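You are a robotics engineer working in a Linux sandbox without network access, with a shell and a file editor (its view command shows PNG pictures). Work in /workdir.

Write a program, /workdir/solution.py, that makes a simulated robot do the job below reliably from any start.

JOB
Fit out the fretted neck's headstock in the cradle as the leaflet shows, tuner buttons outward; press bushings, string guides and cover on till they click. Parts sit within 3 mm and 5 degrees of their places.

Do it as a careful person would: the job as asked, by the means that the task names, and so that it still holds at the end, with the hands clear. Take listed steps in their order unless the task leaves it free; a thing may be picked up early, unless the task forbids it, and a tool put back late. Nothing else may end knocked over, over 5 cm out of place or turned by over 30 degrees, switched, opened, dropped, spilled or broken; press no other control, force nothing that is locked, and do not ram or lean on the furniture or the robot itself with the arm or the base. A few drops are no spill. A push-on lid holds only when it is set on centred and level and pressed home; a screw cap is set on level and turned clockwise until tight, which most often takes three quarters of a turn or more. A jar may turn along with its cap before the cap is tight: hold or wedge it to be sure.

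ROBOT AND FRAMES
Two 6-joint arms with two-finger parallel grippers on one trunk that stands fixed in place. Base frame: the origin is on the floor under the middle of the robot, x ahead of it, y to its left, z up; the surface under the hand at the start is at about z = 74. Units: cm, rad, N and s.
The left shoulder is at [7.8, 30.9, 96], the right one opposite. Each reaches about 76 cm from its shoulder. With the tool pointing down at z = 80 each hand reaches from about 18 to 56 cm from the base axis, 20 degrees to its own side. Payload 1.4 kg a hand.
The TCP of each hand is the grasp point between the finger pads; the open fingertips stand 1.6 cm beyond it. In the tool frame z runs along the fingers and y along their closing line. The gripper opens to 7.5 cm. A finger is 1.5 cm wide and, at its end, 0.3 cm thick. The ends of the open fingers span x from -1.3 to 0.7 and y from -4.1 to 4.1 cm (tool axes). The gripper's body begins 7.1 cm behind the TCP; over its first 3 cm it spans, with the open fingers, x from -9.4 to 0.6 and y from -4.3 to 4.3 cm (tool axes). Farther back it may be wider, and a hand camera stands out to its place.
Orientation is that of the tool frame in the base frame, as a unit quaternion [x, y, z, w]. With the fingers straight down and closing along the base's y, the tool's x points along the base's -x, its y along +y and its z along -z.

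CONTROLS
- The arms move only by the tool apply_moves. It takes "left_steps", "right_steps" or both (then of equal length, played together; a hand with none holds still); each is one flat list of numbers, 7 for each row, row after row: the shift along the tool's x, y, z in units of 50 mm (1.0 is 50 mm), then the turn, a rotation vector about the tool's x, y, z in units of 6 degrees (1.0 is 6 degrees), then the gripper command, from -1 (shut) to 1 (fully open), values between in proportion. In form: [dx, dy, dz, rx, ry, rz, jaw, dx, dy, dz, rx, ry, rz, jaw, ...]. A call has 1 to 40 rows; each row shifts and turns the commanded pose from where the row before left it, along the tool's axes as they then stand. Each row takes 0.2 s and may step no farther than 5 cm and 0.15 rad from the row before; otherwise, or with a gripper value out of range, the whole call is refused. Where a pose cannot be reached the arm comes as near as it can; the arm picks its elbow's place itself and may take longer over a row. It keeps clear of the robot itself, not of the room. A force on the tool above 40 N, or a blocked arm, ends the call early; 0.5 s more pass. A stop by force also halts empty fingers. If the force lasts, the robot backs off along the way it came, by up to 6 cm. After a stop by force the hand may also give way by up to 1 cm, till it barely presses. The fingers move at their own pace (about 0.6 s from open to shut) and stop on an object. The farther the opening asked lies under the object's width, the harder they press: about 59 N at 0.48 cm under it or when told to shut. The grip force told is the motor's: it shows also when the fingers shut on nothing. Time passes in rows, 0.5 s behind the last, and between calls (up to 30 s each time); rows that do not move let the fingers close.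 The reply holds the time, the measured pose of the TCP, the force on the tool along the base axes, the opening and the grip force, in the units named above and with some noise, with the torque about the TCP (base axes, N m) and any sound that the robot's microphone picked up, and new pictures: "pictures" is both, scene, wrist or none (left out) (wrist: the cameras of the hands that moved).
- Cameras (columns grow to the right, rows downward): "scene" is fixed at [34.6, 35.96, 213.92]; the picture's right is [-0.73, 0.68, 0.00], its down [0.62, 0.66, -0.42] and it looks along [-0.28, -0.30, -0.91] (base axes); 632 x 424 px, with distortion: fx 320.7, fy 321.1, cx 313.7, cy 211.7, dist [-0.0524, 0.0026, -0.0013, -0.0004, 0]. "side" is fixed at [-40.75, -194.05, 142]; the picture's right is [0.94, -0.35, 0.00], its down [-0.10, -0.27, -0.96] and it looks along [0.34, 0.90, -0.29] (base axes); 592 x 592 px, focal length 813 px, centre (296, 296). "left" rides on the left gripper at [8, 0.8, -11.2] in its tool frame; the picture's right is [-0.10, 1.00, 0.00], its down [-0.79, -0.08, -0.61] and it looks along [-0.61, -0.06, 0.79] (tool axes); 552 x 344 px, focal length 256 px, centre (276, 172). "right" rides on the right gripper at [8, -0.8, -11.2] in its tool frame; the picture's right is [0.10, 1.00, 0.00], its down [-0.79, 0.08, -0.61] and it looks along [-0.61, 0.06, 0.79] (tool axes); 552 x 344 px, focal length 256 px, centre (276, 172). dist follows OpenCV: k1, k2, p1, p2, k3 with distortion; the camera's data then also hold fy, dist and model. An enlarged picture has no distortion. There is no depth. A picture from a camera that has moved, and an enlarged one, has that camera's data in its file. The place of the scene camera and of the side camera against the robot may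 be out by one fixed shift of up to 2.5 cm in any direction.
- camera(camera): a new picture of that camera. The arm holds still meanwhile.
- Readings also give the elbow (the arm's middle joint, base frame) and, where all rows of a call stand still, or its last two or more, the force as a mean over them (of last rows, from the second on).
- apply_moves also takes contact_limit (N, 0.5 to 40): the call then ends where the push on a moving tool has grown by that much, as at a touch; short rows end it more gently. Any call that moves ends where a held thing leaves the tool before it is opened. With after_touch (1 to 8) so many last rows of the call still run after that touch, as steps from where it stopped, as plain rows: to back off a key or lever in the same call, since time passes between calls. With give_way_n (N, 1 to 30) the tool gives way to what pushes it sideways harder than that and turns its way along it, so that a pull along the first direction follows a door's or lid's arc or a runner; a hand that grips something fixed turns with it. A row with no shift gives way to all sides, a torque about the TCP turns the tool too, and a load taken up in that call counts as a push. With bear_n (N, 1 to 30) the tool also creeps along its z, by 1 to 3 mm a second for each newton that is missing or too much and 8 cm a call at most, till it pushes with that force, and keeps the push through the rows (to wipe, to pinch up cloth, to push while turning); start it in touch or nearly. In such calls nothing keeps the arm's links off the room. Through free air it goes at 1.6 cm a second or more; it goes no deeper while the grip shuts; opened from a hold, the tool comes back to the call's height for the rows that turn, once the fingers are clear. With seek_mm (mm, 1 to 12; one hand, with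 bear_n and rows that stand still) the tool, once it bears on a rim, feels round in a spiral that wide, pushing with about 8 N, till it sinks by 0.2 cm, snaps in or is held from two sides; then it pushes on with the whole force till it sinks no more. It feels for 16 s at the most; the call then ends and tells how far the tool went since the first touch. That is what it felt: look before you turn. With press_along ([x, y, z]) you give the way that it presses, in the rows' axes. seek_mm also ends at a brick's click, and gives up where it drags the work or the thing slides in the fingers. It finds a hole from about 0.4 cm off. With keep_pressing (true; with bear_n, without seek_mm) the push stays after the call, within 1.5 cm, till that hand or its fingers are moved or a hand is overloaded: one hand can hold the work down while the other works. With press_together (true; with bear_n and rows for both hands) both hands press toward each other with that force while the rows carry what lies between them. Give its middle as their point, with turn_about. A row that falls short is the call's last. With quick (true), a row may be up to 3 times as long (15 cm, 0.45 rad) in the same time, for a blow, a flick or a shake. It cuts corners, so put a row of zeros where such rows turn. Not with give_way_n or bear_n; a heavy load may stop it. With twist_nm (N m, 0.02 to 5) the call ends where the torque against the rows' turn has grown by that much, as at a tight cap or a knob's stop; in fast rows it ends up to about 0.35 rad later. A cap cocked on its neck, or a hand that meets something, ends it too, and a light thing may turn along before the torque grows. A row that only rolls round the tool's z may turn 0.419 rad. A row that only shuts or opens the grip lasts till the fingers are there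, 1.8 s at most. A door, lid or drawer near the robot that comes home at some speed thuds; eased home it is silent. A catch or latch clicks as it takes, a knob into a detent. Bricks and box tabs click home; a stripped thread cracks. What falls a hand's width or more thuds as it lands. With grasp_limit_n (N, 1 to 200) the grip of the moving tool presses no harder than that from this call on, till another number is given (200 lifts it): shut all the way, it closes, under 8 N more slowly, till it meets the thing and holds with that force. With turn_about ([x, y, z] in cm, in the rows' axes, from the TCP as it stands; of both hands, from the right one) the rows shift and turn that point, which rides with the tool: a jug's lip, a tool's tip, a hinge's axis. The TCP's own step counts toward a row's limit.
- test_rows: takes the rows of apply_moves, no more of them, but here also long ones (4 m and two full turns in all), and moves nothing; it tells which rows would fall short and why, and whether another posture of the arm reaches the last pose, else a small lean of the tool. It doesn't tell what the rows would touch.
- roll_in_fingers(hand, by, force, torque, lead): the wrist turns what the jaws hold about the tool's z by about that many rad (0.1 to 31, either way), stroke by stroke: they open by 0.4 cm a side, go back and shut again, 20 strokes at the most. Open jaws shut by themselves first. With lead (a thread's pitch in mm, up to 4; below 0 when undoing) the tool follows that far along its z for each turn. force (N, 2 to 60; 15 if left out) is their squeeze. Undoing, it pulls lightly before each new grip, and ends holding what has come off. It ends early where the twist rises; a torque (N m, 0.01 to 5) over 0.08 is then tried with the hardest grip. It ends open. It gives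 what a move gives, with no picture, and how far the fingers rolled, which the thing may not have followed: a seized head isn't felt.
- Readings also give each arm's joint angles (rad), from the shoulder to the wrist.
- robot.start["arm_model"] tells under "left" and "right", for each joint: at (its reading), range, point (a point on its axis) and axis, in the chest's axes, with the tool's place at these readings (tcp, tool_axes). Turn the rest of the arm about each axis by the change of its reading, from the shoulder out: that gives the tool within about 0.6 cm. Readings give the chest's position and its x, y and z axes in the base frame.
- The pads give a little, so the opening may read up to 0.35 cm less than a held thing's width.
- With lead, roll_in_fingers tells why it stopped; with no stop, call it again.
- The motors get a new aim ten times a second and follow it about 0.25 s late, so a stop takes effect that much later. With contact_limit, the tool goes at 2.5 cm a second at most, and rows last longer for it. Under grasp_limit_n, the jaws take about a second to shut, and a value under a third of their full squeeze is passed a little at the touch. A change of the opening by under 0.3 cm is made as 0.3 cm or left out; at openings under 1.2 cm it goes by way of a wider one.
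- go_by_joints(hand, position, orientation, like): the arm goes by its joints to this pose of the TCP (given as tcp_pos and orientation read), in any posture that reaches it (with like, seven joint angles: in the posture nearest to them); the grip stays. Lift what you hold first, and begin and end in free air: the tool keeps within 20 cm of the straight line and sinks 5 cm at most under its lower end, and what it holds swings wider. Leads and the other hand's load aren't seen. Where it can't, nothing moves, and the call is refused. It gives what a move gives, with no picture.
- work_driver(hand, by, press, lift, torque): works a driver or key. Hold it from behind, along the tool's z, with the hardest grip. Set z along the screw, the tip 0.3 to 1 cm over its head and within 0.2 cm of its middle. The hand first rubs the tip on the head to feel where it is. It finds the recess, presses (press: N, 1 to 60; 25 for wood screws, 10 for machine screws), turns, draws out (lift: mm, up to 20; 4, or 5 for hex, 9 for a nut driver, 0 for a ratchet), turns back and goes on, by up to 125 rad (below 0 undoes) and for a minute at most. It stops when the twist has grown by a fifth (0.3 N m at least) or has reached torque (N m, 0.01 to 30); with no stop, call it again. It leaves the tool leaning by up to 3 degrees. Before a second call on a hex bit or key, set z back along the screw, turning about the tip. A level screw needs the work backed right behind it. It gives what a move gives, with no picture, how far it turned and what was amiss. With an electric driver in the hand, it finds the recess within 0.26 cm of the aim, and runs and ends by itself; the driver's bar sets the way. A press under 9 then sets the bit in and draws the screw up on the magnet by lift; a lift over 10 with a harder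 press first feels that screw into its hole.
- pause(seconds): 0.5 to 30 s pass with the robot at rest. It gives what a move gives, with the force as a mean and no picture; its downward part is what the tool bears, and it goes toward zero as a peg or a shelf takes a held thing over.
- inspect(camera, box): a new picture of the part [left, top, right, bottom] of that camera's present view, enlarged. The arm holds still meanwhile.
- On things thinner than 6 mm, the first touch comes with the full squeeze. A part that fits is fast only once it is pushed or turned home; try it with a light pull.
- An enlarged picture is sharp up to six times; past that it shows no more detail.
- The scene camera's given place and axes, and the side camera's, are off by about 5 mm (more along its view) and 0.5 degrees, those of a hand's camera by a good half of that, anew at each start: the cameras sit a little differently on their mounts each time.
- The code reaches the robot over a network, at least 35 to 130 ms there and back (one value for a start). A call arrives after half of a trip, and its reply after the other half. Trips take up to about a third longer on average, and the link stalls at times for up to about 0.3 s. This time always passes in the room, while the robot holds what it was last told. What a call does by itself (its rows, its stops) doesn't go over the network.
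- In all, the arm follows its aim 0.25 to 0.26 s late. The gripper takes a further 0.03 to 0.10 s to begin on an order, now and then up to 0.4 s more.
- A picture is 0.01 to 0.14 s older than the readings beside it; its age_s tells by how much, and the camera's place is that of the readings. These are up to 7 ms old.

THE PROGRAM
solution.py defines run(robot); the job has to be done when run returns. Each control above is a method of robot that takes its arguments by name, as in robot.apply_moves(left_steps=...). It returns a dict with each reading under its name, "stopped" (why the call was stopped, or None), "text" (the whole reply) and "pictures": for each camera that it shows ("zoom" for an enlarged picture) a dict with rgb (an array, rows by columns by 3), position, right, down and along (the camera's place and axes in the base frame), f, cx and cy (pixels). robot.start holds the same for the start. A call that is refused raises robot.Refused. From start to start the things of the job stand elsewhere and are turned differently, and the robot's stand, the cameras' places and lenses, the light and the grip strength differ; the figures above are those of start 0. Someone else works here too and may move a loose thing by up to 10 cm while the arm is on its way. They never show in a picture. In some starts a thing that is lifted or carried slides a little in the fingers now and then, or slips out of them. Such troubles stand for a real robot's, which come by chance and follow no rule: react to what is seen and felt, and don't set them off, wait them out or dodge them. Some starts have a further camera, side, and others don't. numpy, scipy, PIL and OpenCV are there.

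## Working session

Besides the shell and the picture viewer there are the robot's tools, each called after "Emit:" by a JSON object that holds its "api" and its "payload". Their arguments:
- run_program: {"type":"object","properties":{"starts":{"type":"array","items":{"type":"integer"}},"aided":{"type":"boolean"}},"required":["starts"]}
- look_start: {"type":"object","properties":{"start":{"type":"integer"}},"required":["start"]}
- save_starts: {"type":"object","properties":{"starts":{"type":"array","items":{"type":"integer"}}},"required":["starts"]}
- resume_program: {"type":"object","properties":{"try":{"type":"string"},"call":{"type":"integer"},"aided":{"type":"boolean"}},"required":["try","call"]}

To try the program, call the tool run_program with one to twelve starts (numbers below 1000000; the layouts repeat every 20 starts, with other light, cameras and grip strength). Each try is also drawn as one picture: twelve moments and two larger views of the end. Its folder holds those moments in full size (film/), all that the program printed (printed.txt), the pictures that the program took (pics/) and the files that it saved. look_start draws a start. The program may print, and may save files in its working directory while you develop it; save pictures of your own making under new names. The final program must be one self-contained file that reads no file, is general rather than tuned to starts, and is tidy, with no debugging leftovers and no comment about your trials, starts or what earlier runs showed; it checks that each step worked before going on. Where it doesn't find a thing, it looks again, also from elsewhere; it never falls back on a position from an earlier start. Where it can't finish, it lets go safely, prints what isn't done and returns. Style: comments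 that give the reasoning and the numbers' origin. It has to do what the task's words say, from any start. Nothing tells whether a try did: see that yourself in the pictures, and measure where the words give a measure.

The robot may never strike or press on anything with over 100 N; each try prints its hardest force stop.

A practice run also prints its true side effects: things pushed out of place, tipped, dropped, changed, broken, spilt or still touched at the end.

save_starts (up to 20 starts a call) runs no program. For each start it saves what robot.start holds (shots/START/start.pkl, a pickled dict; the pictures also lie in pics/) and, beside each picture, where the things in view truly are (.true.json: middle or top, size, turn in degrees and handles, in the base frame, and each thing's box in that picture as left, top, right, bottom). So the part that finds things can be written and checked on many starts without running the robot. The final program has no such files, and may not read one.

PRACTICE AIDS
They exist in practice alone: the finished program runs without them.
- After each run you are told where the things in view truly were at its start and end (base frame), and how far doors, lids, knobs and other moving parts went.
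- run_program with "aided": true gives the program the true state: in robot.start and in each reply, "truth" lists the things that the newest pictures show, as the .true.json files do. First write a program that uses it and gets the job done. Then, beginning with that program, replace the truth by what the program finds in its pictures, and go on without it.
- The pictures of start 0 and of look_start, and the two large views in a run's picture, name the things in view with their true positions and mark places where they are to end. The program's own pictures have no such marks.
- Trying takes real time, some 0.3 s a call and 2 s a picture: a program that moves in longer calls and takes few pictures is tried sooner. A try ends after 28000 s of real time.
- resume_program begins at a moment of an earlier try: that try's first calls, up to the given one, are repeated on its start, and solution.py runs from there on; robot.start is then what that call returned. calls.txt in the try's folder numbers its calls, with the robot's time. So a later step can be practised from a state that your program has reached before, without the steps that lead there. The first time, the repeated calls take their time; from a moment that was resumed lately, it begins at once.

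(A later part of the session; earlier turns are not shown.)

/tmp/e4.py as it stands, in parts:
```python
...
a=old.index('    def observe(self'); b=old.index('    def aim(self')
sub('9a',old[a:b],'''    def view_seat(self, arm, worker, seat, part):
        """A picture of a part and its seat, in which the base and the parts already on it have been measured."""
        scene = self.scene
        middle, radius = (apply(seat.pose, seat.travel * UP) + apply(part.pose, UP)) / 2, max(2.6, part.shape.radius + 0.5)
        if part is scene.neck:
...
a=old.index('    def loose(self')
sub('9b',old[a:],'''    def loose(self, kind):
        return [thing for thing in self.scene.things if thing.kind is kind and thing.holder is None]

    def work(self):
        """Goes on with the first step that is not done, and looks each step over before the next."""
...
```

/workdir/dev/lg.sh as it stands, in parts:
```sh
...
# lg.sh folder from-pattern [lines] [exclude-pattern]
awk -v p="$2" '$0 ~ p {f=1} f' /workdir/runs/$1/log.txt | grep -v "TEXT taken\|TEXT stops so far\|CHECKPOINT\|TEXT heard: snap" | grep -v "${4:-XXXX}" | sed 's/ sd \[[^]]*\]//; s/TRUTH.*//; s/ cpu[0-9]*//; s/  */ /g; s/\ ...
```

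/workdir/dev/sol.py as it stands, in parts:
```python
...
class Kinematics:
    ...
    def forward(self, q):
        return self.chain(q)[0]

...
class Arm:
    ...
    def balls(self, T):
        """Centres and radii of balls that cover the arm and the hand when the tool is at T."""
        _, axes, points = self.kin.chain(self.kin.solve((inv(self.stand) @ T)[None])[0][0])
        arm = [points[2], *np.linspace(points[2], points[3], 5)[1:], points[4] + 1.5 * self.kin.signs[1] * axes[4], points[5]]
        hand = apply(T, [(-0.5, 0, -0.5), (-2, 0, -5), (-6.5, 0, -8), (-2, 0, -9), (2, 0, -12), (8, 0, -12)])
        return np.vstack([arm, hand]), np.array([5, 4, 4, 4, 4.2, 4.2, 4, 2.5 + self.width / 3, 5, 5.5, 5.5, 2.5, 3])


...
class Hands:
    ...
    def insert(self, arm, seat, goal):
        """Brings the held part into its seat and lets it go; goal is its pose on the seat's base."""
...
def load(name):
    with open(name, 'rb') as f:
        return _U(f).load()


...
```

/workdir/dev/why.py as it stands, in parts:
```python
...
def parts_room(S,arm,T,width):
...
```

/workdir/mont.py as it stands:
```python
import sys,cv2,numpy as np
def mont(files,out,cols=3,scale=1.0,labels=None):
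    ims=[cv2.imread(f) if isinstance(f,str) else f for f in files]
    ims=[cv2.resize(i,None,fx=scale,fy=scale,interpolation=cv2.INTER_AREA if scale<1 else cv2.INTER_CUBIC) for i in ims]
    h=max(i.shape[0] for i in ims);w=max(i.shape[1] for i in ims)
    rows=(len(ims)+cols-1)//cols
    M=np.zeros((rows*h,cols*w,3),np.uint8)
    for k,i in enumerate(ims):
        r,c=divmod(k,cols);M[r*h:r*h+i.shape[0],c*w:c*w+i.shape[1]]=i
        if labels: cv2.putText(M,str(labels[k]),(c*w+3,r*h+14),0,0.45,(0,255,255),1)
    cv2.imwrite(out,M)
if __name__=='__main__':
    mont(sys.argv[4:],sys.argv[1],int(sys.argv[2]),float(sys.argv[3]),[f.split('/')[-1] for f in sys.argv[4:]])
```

```bash
cd /workdir && cat /tmp/r.py; cat dev/why.py; cat dev/fv.py; cat dev/data.py | head -50
```

```text
import sys; sys.path.insert(0,'/workdir/dev')
from data import *
np.set_printoptions(precision=3, suppress=True, linewidth=170)
f=open('/workdir/runs/%s/replies.pkl'%sys.argv[1],'rb'); a,b=int(sys.argv[2]),int(sys.argv[3]); side=sys.argv[4]
while True:
    try: n,name,kw,r=pickle.load(f)
    except EOFError: break
    if a<=n<=b and name in('apply_moves','go_by_joints'):
        rows=np.reshape(kw.get(side+'_steps',[0]*7),(-1,7))
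        print(n,name,len(rows),'sum',(rows[:,:3].sum(0)*5).round(2),(rows[:,3:6].sum(0)*6).round(1),'tcp',r[side+'_tcp_pos'],'F',r[side+'_contact_force'],'q',r[side+'_joint angles'],r['stopped'], [l for l in r['text'].split('\n') if not l.startswith(('left_','right_','chest','time_s','stops so'))])
from data import *
def parts_room(S,arm,T,width):
    out={}
    centres,radii=arm.balls(T); bodies=[('f-',*arm.fingers(T,width)[0]),('f+',*arm.fingers(T,width)[1]),('body',HAND_BODY,T)]+([('held',arm.held.shape,T@arm.held.T)] if arm.held else [])
    out['apart']=S.apart(arm,T)
    for i,(low,high) in enumerate(TRUNK):
        near=centres[[10,12]]; out['trunk%d'%i]=(norm(near-np.clip(near,low,high),axis=1)-TRUNK_GAPS).min()+0.7
    local=apply(inv(S.cradle.T),centres[:7])
    for i,solid in enumerate(ROOM.solids):
        d=solid.distance(local)-radii[:7]+1.2; out['room%d-ball%d'%(i,d.argmin())]=d.min()
    for n,sh,P in bodies:
        out[n+'-room']=gap(sh,P,ROOM,S.cradle.T,3)+0.7
        out[n+'-bench']=apply(P,sh.corners)[:,2].min()-BENCH_Z+0.15
        for t in S.things:
            if t.holder is not arm: k=n+'-'+t.kind.name; out[k]=min(out.get(k,9),gap(sh,P,t.shape,t.pose,3))
    return ' '.join('%s %.2f'%kv for kv in sorted(out.items(),key=lambda kv:kv[1])[:3])
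def why(S,arm,goal):
    start=arm.tool
    print('start',start[:3,3],parts_room(S,arm,start,arm.width),'strain',arm.strain(start,0.01)); print('goal',goal[:3,3],parts_room(S,arm,goal,arm.width),'strain',arm.strain(goal,0.01))
    ends=[(P[:2,3],min(0.5,S.room(arm,P,arm.width))-0.1) for P in (start,goal)]
    need=lambda P:min(1.2,*(room+0.5*norm(P[:2,3]-end) for end,room in ends))
    top=max(start[2,3],goal[2,3])
    ways=[[]]+[[raised(P,top+h-P[2,3]) for P in (start,goal)] for h in (0,1.5,3.5,7,13)]+[[raised(start,h),raised(goal,h)] for h in (4,8)]
    ways+=[[raised(start,a),S.ready(arm),raised(goal,b)] for a,b in ((8,8),(8,0),(0,8),(3,3),(0,0))]
    for k,stops in enumerate(ways):
        stops=[start,*stops,goal]; poses=[P for a,b in zip(stops,stops[1:]) if abs(a-b).max()>0.01 for P in arm.straight(a,b)]
        for P in poses:
            if not np.isfinite(arm.strain(P,margin=0.01)): print(k,'strain',P[:3,3],arm.kin.solve((inv(arm.stand)@P)[None])); break
            if S.room(arm,P,arm.width)<need(P): print(k,'need %.2f'%need(P),P[:3,3],parts_room(S,arm,P,arm.width)); break
        else: print(k,'ok')
import sys; sys.path.insert(0,'/workdir/dev')
from data import *
out=[]
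for f in sys.argv[1:]:
    d=load(f); S=d['scene']; v=View(d['picture']); v.arm=d['arm']; img=canvas(v,2); back=inv(v.arm.camera)
    for a in S.arms:
        for sh,T in a.fingers():
            for s in sh.solids:
                h=cv2.convexHull(((v.project(apply(back@T,s.corners))+.5)*2).astype(np.int32))
                if apply(back@T,s.corners)[:,2].min()>1: cv2.polylines(img,[h],True,(0,255,0),1)
        if a.held: draw(img,v,a.held.shape,back@a.held.pose,S.screens(v,a.held))
    out.append(img)
while len(out)%2: out.append(out[0]*0)
cv2.imwrite('/workdir/v/a.png',np.vstack([np.hstack(out[i:i+2]) for i in range(0,len(out),2)])[...,::-1])
import sys; sys.path.insert(0,'/workdir'); sys.path.insert(0,'/workdir/dev')
from sol import *
import glob, json
KN={'machine head':TUNER,'tuner bushing':BUSHING,'string guide':GUIDE,'truss rod cover':COVER,'slotted bone nut':NUT,'fretted neck':NECK,'neck cradle':CRADLE,'bushing block':BLOCK}
def replies(folder):
    f=open(folder+'/replies.pkl','rb'); out=[]
    while True:
        try: out.append(pickle.load(f))
        except EOFError: return out
def truth_list(t): return t['things'] if isinstance(t,dict) else (t or [])
def merged(folder,s):
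    T={}
    for r in replies(folder):
        for t in truth_list(r[3].get('truth')): T[(t['name'],tuple(np.round(np.array(t['centre'][:2]))))]=t
    for j in glob.glob('/workdir/shots/%d/pics/*.true.json'%(s%20)):
        for t in json.load(open(j))['things']: T.setdefault((t['name'],tuple(np.round(np.array(t['centre'][:2])))),t)
    out=[]
    for t in T.values():
        if t['name'] in KN and not any(o['name']==t['name'] and norm(np.subtract(o['centre'],t['centre']))<0.5 for o in out): out.append(t)
    return out
def tpose(t):
    k=KN[t['name']]; x,y,z=t['centre']; yaw=t['yaw']*DEG; base=74.0 if t['foot_top_z'][0]<74.7 else 75.35
    if k is TUNER: return at(x,y,base,yaw)@at(0,-1.2,0)
    if k is NECK: return at(x,y,74,yaw+np.pi)@at(24.26,0,0)
    if k is CRADLE: return at(x,y,74,yaw+np.pi)@at(24.8,0,0)
    if k is BLOCK: return at(x,y,74,yaw+np.pi)
    if t['tilt']>10: return None
    return at(x,y,base,yaw)
def union(items):
    so=[];cr=[]
    for sh,T in items:
        so+=[Solid(apply(T,s.corners),s.finish) for s in sh.solids]
        if len(sh.creases): cr.append(apply(T,sh.corners[sh.creases]))
    return Shape(so,cr)
if __name__=='__main__':
    for folder in sys.argv[1:]:
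        s=int(folder.split('start')[1]); tr=merged(folder,s)
        last=load(sorted(glob.glob(folder+'/snap/*.pkl'))[-1])['scene']
        if not any(t['name']=='neck cradle' for t in tr):
            x,y=last.cradle.T[:2,3]; tr.append(dict(name='neck cradle',centre=[42.8+5*round((x-42.8)/5),-23+5*round((y-1.8)/5),76.2],yaw=-90,tilt=0,foot_top_z=[74,78]))
        if not any(t['name']=='bushing block' for t in tr):
            B=tpose([t for t in tr if t['name']=='neck cradle'][0])@inv(last.cradle.T)@last.block.T
            tr.append(dict(name='bushing block',centre=[*B[:2,3].round(2),75.1],yaw=bearing(B[:,0])/DEG-180,tilt=0,foot_top_z=[74,78]))
        cr=[t for t in tr if t['name']=='neck cradle']; bl=[t for t in tr if t['name']=='bushing block']
        print(s,len(tr),{k.name:sum(KN[t['name']] is k for t in tr) for k in PARTS},[t['centre'] for t in cr+bl],[(t['name'][:7],t['tilt']) for t in tr if t['tilt']>5])
        W=union([(KN[t['name']].shape,tpose(t)) for t in tr if tpose(t) is not None]); out=[]
        for f in sorted(glob.glob(folder+'/snap/*.pkl'))[4:]:
            d=load(f); v=View(d['picture']); arm=v.arm=d['arm']; S=d['scene']
            C=arm.camera
            if S.cradle and cr: C=tpose(cr[0])@inv(S.cradle.T)@C
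```

```bash
cd /workdir && sed -n '1000,1041p' runs/021_start11/log.txt | grep -v "TEXT taken\|CHECKPOINT\|TEXT stops" | sed 's/ cpu[0-9]*//; s/  */ /g' | cut -c1-200 | grep -v "failed" | tail -22; cd dev && python3 mont.py ../v/a.png 2 1 ../runs/021_start11/ov/{460,461,463,465}.jpg
```

```text
[c1412 p448] push 2.0 0 [ 0. 14.6 0. -0. -0. -0. ] got [-1.9 18. 1.2 -2.5 -0.3 0.4] tcp [-0.071 -0.301 -0.8 ] in 5
[c1414 p450] observe xy [-0.047 -0.199] h 0.317 tilt 1.3 turn 0.0 sd [0.055 0.035 0.056 1.159 1.922 0.15 ] TRUTH string guide [43.9, -0.3, 78.9] yaw -82.0 tilt 6
[c1414 p450] let go
[c1415 p450] grip right 1.83 -> 1.83
[c1416 p450] move right [41.98 0.53 82.77] lean33 miss [-0.15 -0.16 -0.27] in 1
[c1418 p452] sound string guide [-1.9 -1.2] 0.59 xy [ 0.026 -0.002] h 0.185 tilt 0.3 turn 0.0 sd [0.03 0.026 0.018 0.934 0.987 0. ] TRUTH string guide [44.0, -0.2, 78.7] yaw -83.0 tilt 0
[c1418 p452] CHECK string guide not yet
[c1418 p452] PRESS string guide
[c1419 p452] grip right 0.00 -> 0.00
[c1427 p452] watch from [19.2 20.4 97.2] worker eye [48.3 -7.7 91.7] [42.79 0.45 82.68] lean10
[c1431 p454] move right [42.73 0.59 81.59] lean10 miss [-0.04 -0.08 -0.14] in 2
[c1436 p456] creep [ 0. 0. 0. -7.5 -0.3 -1.4] got [ 0.7 1.6 4.1 -10.7 0.3 -0. ] tcp [ 0.078 0.063 -0.183] in 3 left [ 0. -0.2 0. -1.2 -0.4 -0.2]
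[c1443 p458] push 1.0 0 [ 0. 6.1 0. -0. 0. -0. ] got [-1.9 1.2 -0. -1. -0.6 -0.4] tcp [ 0.057 -0.058 -0.054] in 5
[c1448 p458] push 2.0 0 [ 0. 3.7 6.2 -10. 0. 0. ] got [-0.6 -0.2 1.6 -1.7 0.1 -0.4] tcp [ 0.023 -0.036 -0.032] in 5
python3.13: can't open file '/workdir/dev/mont.py': [Errno 2] No such file or directory
```

View /workdir/v/a.png

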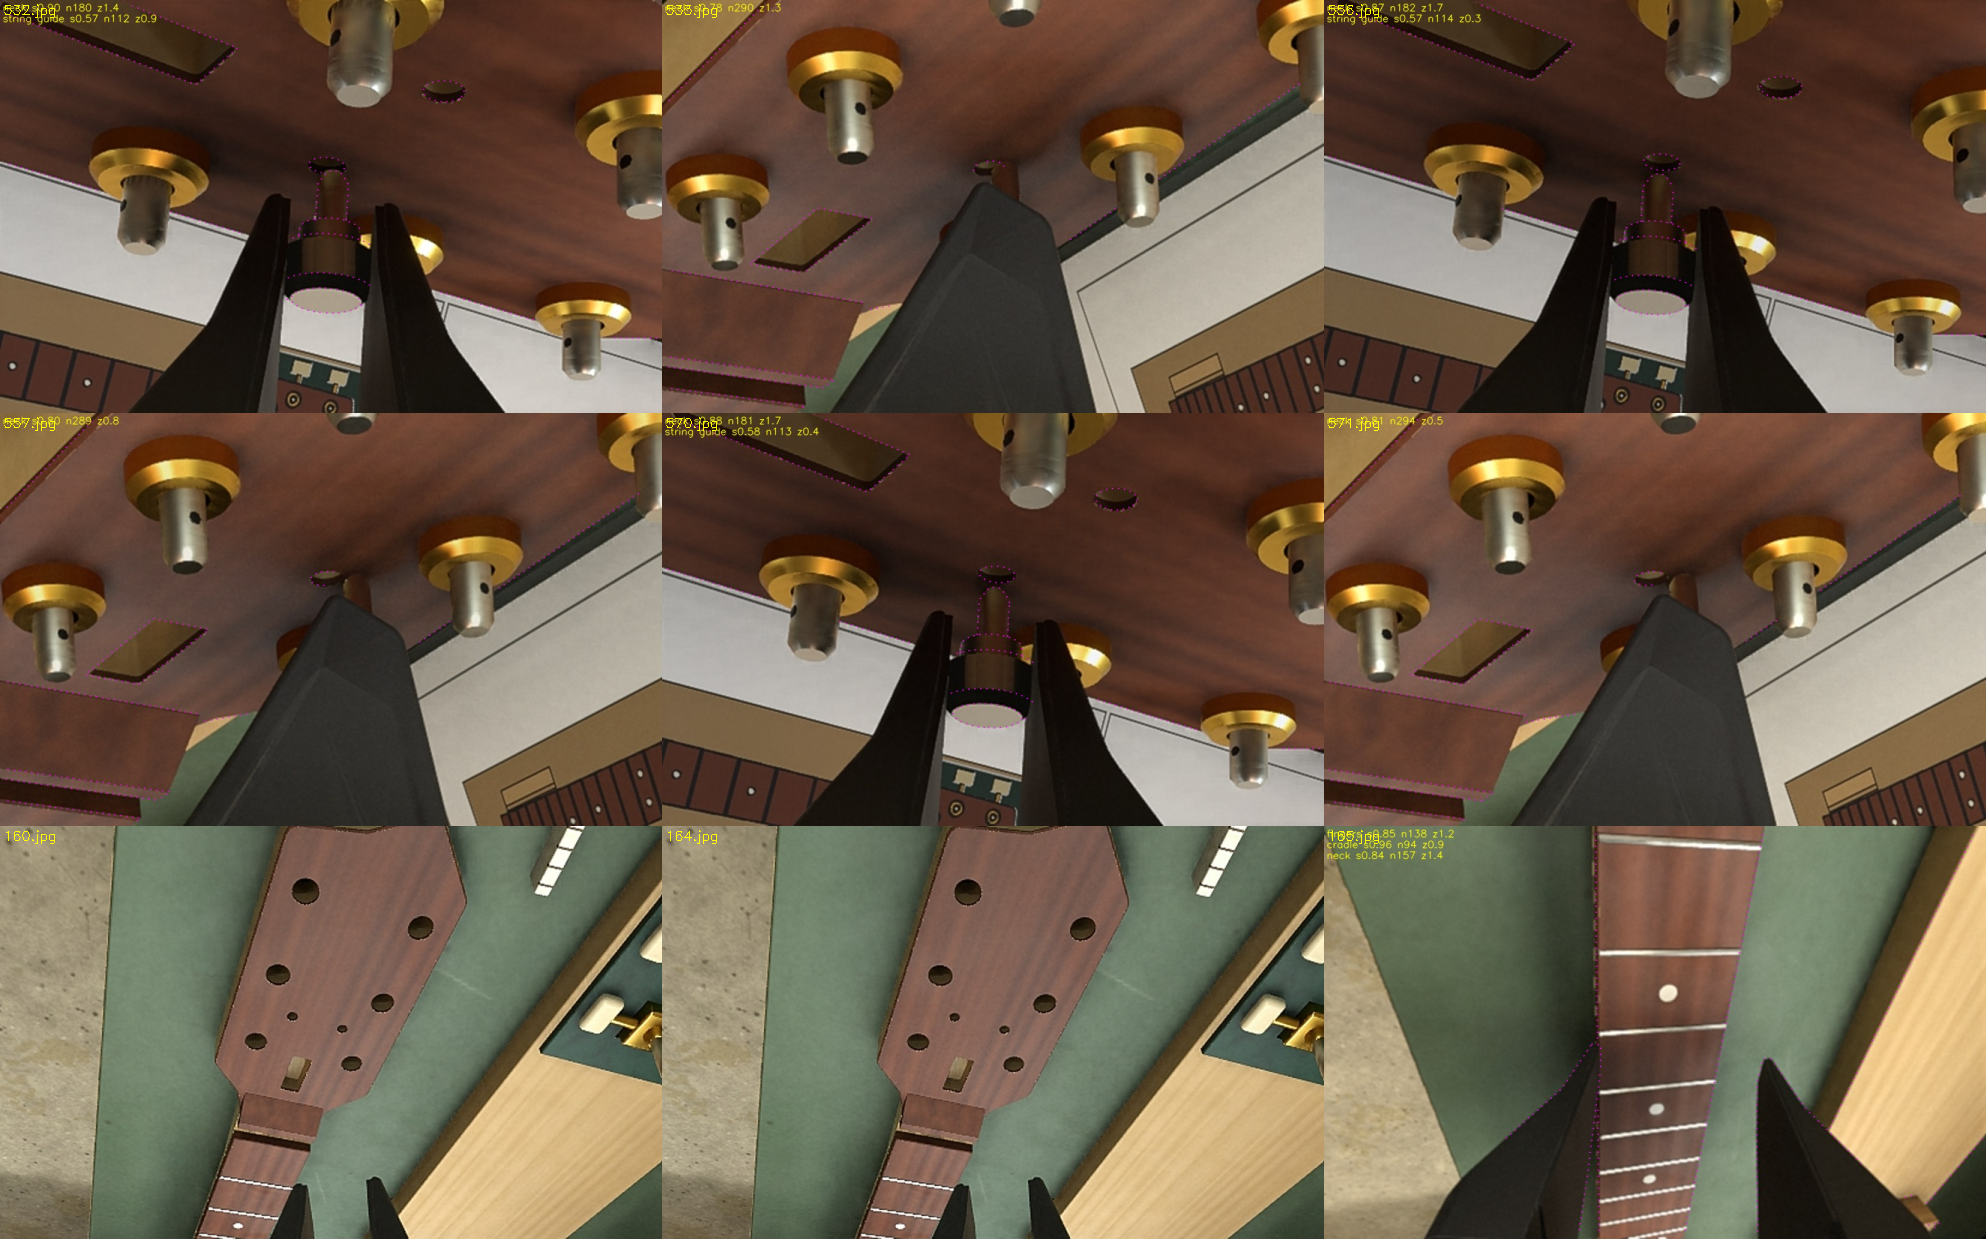

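```bash
cd /workdir && python3 mont.py v/a.png 2 0.8 runs/021_start11/ov/{461,462,463,465}.jpg;  sed -n '1041,1064p' runs/021_start11/log.txt | grep -v "TEXT taken\|CHECKPOINT\|TEXT stops" | sed 's/ cpu[0-9]*//; s/  */ /g' | cut -c1-200 | grep -v "failed" | tail -22; grep "confirm" runs/021_start11/log.txt | sed 's/.*confirm//; s/in tool.*TRUTH//' | awk 'NR%5==0' | cut -c1-100
```

```text
[c1448 p458] push 2.0 0 [ 0. 3.7 6.2 -10. 0. 0. ] got [-0.6 -0.2 1.6 -1.7 0.1 -0.4] tcp [ 0.023 -0.036 -0.032] in 5
[c1449 p458] bear 8 got [ 0.9 4.6 3. -2.1 -2.3 -0.6] tcp [-0.102 -0.045 -0.275] in 1 F [1.1, 1.2, 12.4] clicks 0
[c1450 p458] TEXT heard: snap / stops so far: 1
[c1450 p458] bear 14 got [ 1.6 1.9 5.4 -4.7 -0.8 0.7] tcp [-0.108 0.003 -0.221] in 1 F [-0.4, -0.6, 18.2] clicks 1
[c1452 p458] move right [42.7 0.5 84.08] lean10 miss [ 0.02 -0.06 -0.04] in 1
[c1452 p458] pressed right True
[c1454 p460] sound string guide [-1.9 -1.2] 0.61 xy [0.017 0.003] h 0.059 tilt 0.4 turn 0.0 sd [0.029 0.028 0.02 0.97 0.974 0. ] TRUTH string guide [44.0, -0.2, 78.6] yaw -83.0 tilt 0
[c1454 p460] CHECK string guide done
[c1454 p460] PLAN string guide [17.9 29. 74.6] left cost 21.4 hold 1 yaw 3 pitch -40 open 2.7 STOPOVER [28.1 13.2 74.6]
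[c1455 p460] grip left 2.70 -> 2.75
[c1458 p461] confirm [17.88 29. 74.61] in tool [-2.41 -0.88 4.29] TRUTH string guide [19.4, 29.4, 74.6] yaw 92.0 tilt 90
[c1460 p461] move left [18.56 29.41 77.08] lean40 miss [-0.06 0.1 -0.12] in 2
[c1461 p462] confirm [17.91 29.04 74.61] in tool [-1.08 -0.39 2.16] TRUTH string guide [19.4, 29.4, 74.6] yaw 92.0 tilt 90
[c1462 p462] move left [18.59 29.46 75.74] lean40 miss [-0.04 0.06 0.42] in 1
[c1463 p463] confirm [17.93 29.04 74.62] in tool [-0.52 -0.47 1.58] TRUTH string guide [19.4, 29.4, 74.6] yaw 92.0 tilt 90
 [27.37 31.19 74.83]  machine head [28.8, 30.2, 75.9] yaw 167.0 tilt 0
 [22.55 22.66 74.81]  machine head [23.8, 23.2, 75.9] yaw 11.0 tilt 0
 [27.77 18.73 74.81]  machine head [29.9, 18.3, 75.9] yaw -103.0 tilt 0
 [19.93  5.43 74.79]  machine head [21.8, 5.1, 75.9] yaw -112.0 tilt 0
 [19.83  5.59 74.8 ]  machine head [21.7, 5.3, 75.9] yaw -113.0 tilt 0
 [28.07  4.02 74.83]  tuner bushing [29.2, 3.8, 74.6] yaw -12.0 tilt 0
 [34.33 31.12 74.83]  tuner bushing [36.0, 30.8, 74.6] yaw 30.0 tilt 0
 [48.85 30.1  74.82]  tuner bushing [50.4, 29.6, 74.6] yaw 175.0 tilt 0
 [44.27 28.61 74.81]  tuner bushing [45.9, 28.2, 74.6] yaw 102.0 tilt 0
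 [44.25 14.73 74.84]  tuner bushing [45.6, 14.3, 74.6] yaw -153.0 tilt 0
 [20.8  28.89 74.61]  string guide [19.4, 29.4, 74.6] yaw 92.0 tilt 90
 [23.54 18.49 74.59]  string guide [24.7, 18.7, 74.6] yaw -148.0 tilt 90
 [27.15 12.17 74.64]  string guide [28.5, 12.4, 74.5] yaw -171.0 tilt 69
 [17.94 29.06 74.63]  string guide [19.4, 29.4, 74.6] yaw 92.0 tilt 90
 [17.96 29.02 74.61]  string guide [19.4, 29.4, 74.6] yaw 92.0 tilt 90
 [17.95 29.04 74.72]  string guide [19.4, 29.4, 74.6] yaw 92.0 tilt 90
 [17.97 28.98 74.61]  string guide [19.4, 29.4, 74.6] yaw 92.0 tilt 90
 [17.96 29.02 74.6 ]  string guide [19.4, 29.4, 74.6] yaw 92.0 tilt 90
 [17.96 29.05 74.6 ]  string guide [19.4, 29.4, 74.6] yaw 92.0 tilt 90
 [17.83 29.5  74.69]  string guide [19.2, 29.8, 74.6] yaw 10.0 tilt 90
```

View /workdir/v/a.png

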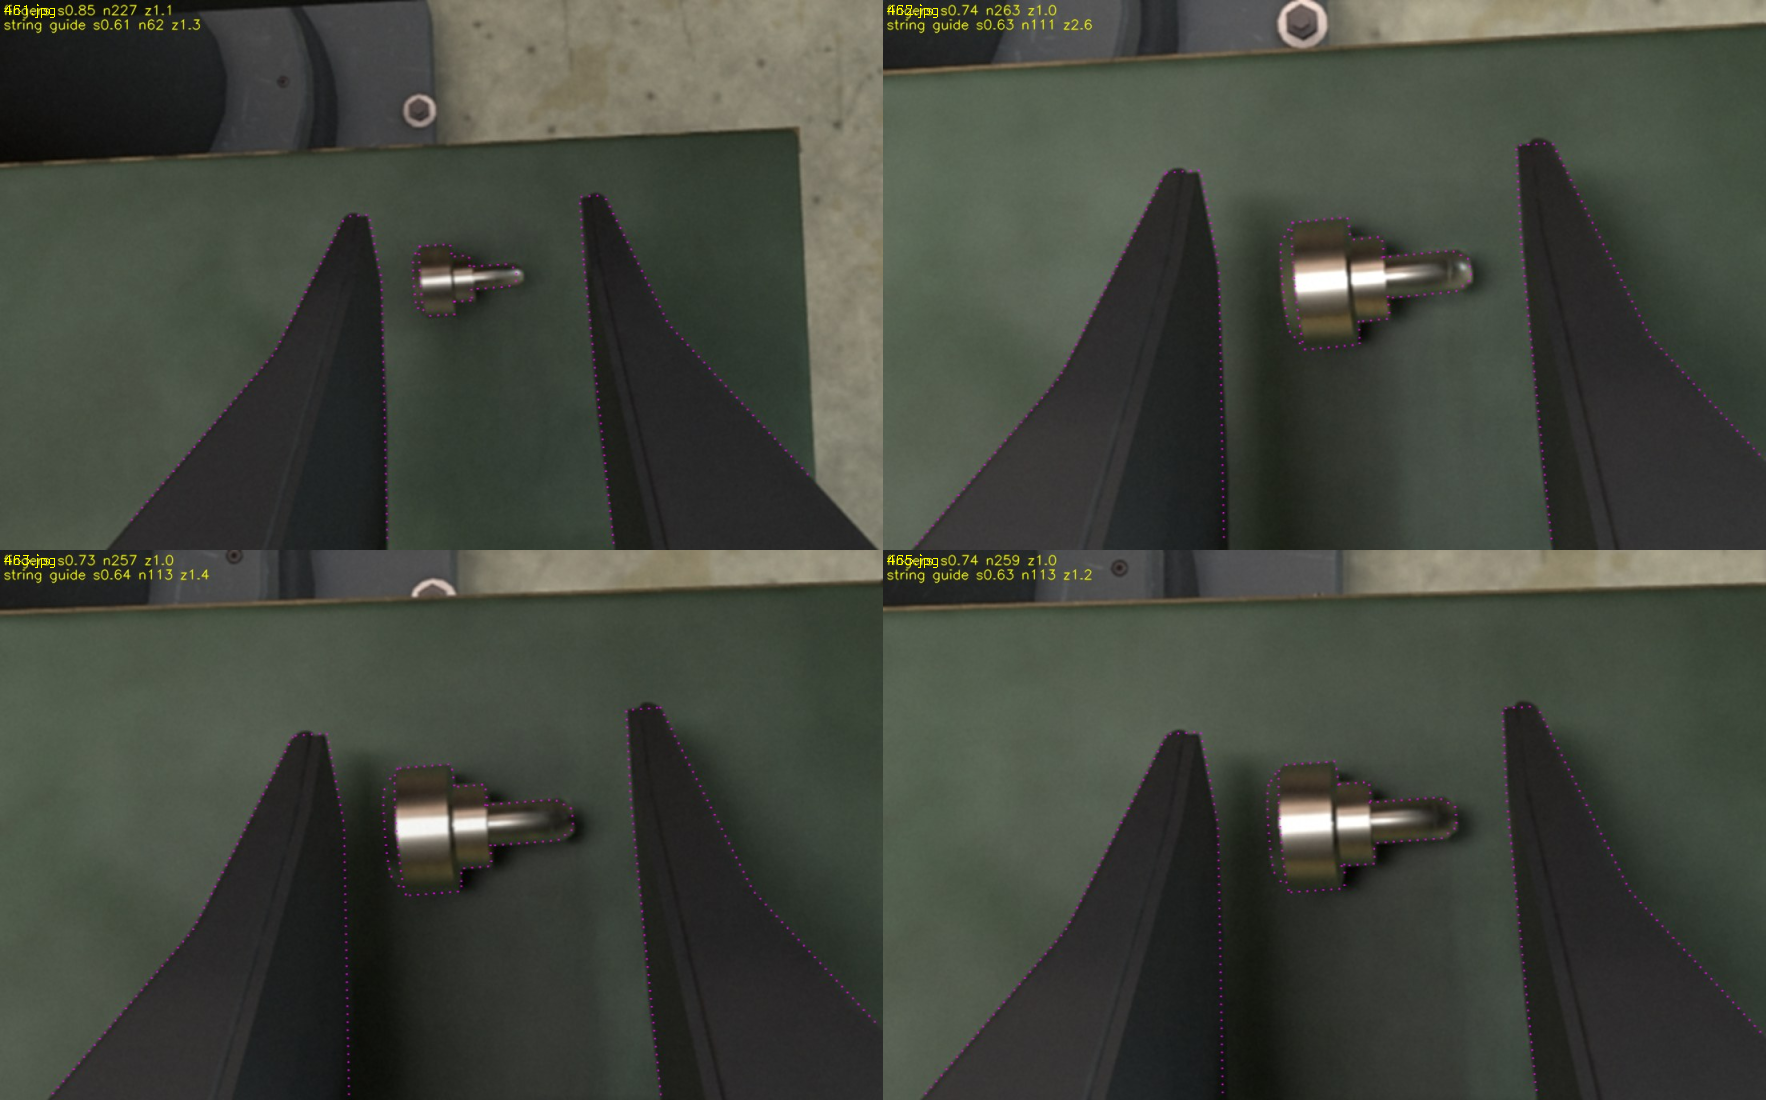

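```bash
cd /workdir && python3 /tmp/r.py 021_start11 1458 1490 left | cut -c1-220 | awk 'NR<8 || NR%3==0'; python3 - <<'E'
import sys; sys.path.insert(0,'/workdir/dev')
from data import *
d=load('/workdir/runs/021_start11/snap/463.pkl'); S=d['scene']; a=S.arms[0]
np.set_printoptions(precision=3,suppress=True,linewidth=170)
print(a.kin.limits.T, a.q, a.true_q-a.q); print(a.tool); print(a.kin.forward(a.q))
from why import *
print(parts_room(S,a,a.tool,a.width))
print(a.balls(a.tool))
E
```

```text
1459 apply_moves 7 sum [-1.45  0.08  2.14] [-0.   0.2  0.5] tcp [19.21, 29.41, 76.16] F [-0.8, -1.3, 0.9] q [0.005, 0.761, 0.0, 2.164, 0.874, 1.534, -0.021] None ["left joints allow a turn about the tool's z of: [1.92, -
1460 apply_moves 7 sum [ 0.02 -0.02 -0.01] [ 0.1  0.1 -0. ] tcp [19.21, 29.36, 76.18] F [-0.2, 0.1, 0.3] q [0.005, 0.759, 0.0, 2.164, 0.874, 1.531, -0.021] None ["left joints allow a turn about the tool's z of: [1.92, -1
1462 apply_moves 7 sum [-0.83  0.21  1.03] [ 0.3 -0.  -0.6] tcp [19.25, 29.46, 75.35] F [1.0, -0.1, 3.2] q [-0.009, 0.801, 0.0, 2.147, 0.862, 1.525, -0.017] None ["left joints allow a turn about the tool's z of: [2.094, 
1464 apply_moves 2 sum [ 0.26  0.02 -0.35] [ 0.2  0.8 -0.5] tcp [19.24, 29.5, 75.38] F [-1.6, -1.0, 1.0] q [-0.014, 0.801, 0.0, 2.147, 0.862, 1.525, -0.019] None ["left joints allow a turn about the tool's z of: [2.094, 
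1465 apply_moves 2 sum [-0.   -0.03 -0.1 ] [ 0.2  0.1 -0.1] tcp [19.24, 29.49, 75.37] F [-0.8, -2.1, 2.3] q [-0.014, 0.801, 0.0, 2.145, 0.862, 1.524, -0.019] None ["left joints allow a turn about the tool's z of: [2.094,
1466 apply_moves 2 sum [-0.04 -0.09 -0.1 ] [0. 0. 0.] tcp [19.24, 29.47, 75.38] F [-2.0, -0.9, 1.9] q [-0.014, 0.801, 0.0, 2.145, 0.864, 1.524, -0.019] None ["left joints allow a turn about the tool's z of: [2.094, -1.92
1467 apply_moves 2 sum [-0.01 -0.11 -0.11] [ 0.1  0.  -0.1] tcp [19.24, 29.46, 75.38] F [-2.8, -1.3, 1.8] q [-0.014, 0.801, 0.0, 2.145, 0.864, 1.522, -0.019] None ["left joints allow a turn about the tool's z of: [2.094,
1469 apply_moves 2 sum [-0.03 -0.12 -0.11] [ 0. -0.  0.] tcp [19.25, 29.45, 75.39] F [-2.5, -0.6, 2.6] q [-0.016, 0.803, 0.0, 2.145, 0.864, 1.52, -0.019] None ["left joints allow a turn about the tool's z of: [2.094, -1.
1473 apply_moves 2 sum [-0.03 -0.   -0.02] [ 0.  0. -0.] tcp [19.27, 29.44, 75.4] F [2.2, -1.4, 2.7] q [-0.016, 0.803, 0.0, 2.143, 0.867, 1.52, -0.019] None ["left joints allow a turn about the tool's z of: [2.094, -1.92
1476 apply_moves 2 sum [-0.02 -0.12 -0.12] [-0.   0.1 -0. ] tcp [19.28, 29.45, 75.41] F [-0.2, -1.1, 1.6] q [-0.016, 0.805, 0.0, 2.142, 0.869, 1.52, -0.019] None ["left joints allow a turn about the tool's z of: [2.094, 
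1479 apply_moves 2 sum [ 0.   -0.03 -0.  ] [ 0.1  0.  -0. ] tcp [19.28, 29.48, 75.41] F [0.0, -1.0, 1.8] q [-0.017, 0.805, 0.0, 2.14, 0.871, 1.52, -0.019] None ["left joints allow a turn about the tool's z of: [2.094, -1
1483 apply_moves 2 sum [ 0.03 -0.15 -0.13] [-0.1  0.3 -0.1] tcp [19.33, 29.49, 75.61] F [1.4, -3.3, 1.9] q [-0.019, 0.819, 0.0, 2.122, 0.897, 1.522, -0.019] None ["left joints allow a turn about the tool's z of: [2.094, 
1486 apply_moves 2 sum [ 0.08 -0.01 -0.  ] [-0.   0.3 -0.1] tcp [19.38, 29.46, 75.81] F [0.4, -1.6, 2.7] q [-0.021, 0.831, 0.0, 2.103, 0.922, 1.517, -0.017] None ["left joints allow a turn about the tool's z of: [2.094, 
1489 apply_moves 2 sum [ 0.03 -0.19 -0.11] [-0.1  0.1 -0. ] tcp [19.41, 29.45, 76.02] F [2.9, -0.7, 0.5] q [-0.021, 0.843, 0.0, 2.086, 0.948, 1.517, -0.017] None ["left joints allow a turn about the tool's z of: [2.094, 
[[-2.583 -1.536  0.035 -1.536  0.035 -2.059]
 [ 3.019  2.059  3.054  1.536  3.107  2.059]] [-0.009  0.8    2.147  0.86   1.526 -0.016] [-0.012  0.003  0.004  0.05   0.016  0.05 ]
[[-0.755 -0.066 -0.653 18.533]
 [-0.051  0.998 -0.042 29.553]
 [ 0.654  0.002 -0.756 76.16 ]
 [ 0.     0.     0.     1.   ]]
[[-0.787 -0.024 -0.617 19.257]
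 [ 0.009  0.999 -0.051 29.449]
 [ 0.617 -0.045 -0.785 75.338]
 [ 0.     0.     0.     1.   ]]
f--string guide 0.41 f+-string guide 0.59 body-bench 0.75
(array([[ 27.004,  30.457, 114.324],
       [ 29.613,  30.512, 108.582],
       [ 32.222,  30.566, 102.84 ],
       [ 34.831,  30.621,  97.098],
       [ 37.44 ,  30.675,  91.356],
       [ 36.627,  30.67 ,  82.205],
       [ 30.203,  30.427,  83.171],
       [ 19.237,  29.6  ,  76.211],
       [ 23.306,  29.865,  78.633],
       [ 28.661,  30.221,  77.959],
       [ 25.917,  30.033,  81.659],
       [ 24.857,  29.954,  86.545],
       [ 20.328,  29.647,  90.469]]), array([5.   , 4.   , 4.   , 4.   , 4.2  , 4.2  , 4.   , 3.417, 5.   , 5.5  , 5.5  , 2.5  , 3.   ]))
```

```bash
cd /workdir && python3 - <<'E'
import sys; sys.path.insert(0,'/workdir/dev')
from data import *
d=load('/workdir/runs/021_start11/snap/463.pkl'); S=d['scene']; a=S.arms[0]
np.set_printoptions(precision=2,suppress=True,linewidth=170)
for t in S.things:
    if not t.holder: print(t.kind.name,t.place)
print()
for t in json.load(open('/workdir/shots/11/pics/000_scene.true.json'))['things']: print(t['name'],t['centre'])
E
python3 mont.py v/a.png 2 1.3 shots/11/pics/000_scene.png $(ls runs/021_start11/pics/*scene* 2>/dev/null | tail -1) runs/021_start11/film/*10*; ls runs/021_start11/ runs/021_start11/film
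```

```text
cradle [41.7   2.2  73.96]
block [42.8  21.41 74.01]
nut [39.08 31.01 74.56]
string guide [17.91 29.04 74.61]
cover [18.94 13.33 74.79]

fretted neck [25.1, -30.9, 75.3]
machine head [23.9, 23.2, 75.9]
machine head [21.8, 5.1, 75.9]
machine head [29.9, 18.3, 75.9]
machine head [28.8, 30.2, 75.9]
machine head [30.6, 24.7, 75.9]
machine head [30.3, 13.3, 75.9]
slotted bone nut [40.6, 30.7, 74.6]
tuner bushing [37.5, 20.6, 76.0]
tuner bushing [45.6, 14.3, 74.6]
tuner bushing [50.4, 29.6, 74.6]
tuner bushing [36.0, 30.8, 74.6]
tuner bushing [29.2, 3.8, 74.6]
tuner bushing [45.9, 28.2, 74.6]
truss rod cover [20.2, 13.2, 74.6]
bushing block [44.2, 21.0, 75.1]
runs/021_start11/:
calls.txt
ck
film
film.png
log.txt
ov
pics
printed.txt
replies.pkl
snap
solution.py

runs/021_start11/film:
00_0s.png
01_49s.png
02_132s.png
03_208s.png
04_405s.png
05_627s.png
06_867s.png
07_1069s.png
08_1461s.png
09_1809s.png
10_2354s.png
11_2556s.png
```

```bash
cd /workdir && python3 mont.py v/a.png 2 1.4 runs/021_start11/film/09_1809s.png runs/021_start11/film/10_2354s.png runs/021_start11/ov/469.jpg runs/021_start11/ov/471.jpg; python3 -c "
from PIL import Image; print(Image.open('/workdir/v/a.png').size)"
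```

```text
(3092, 1926)
```

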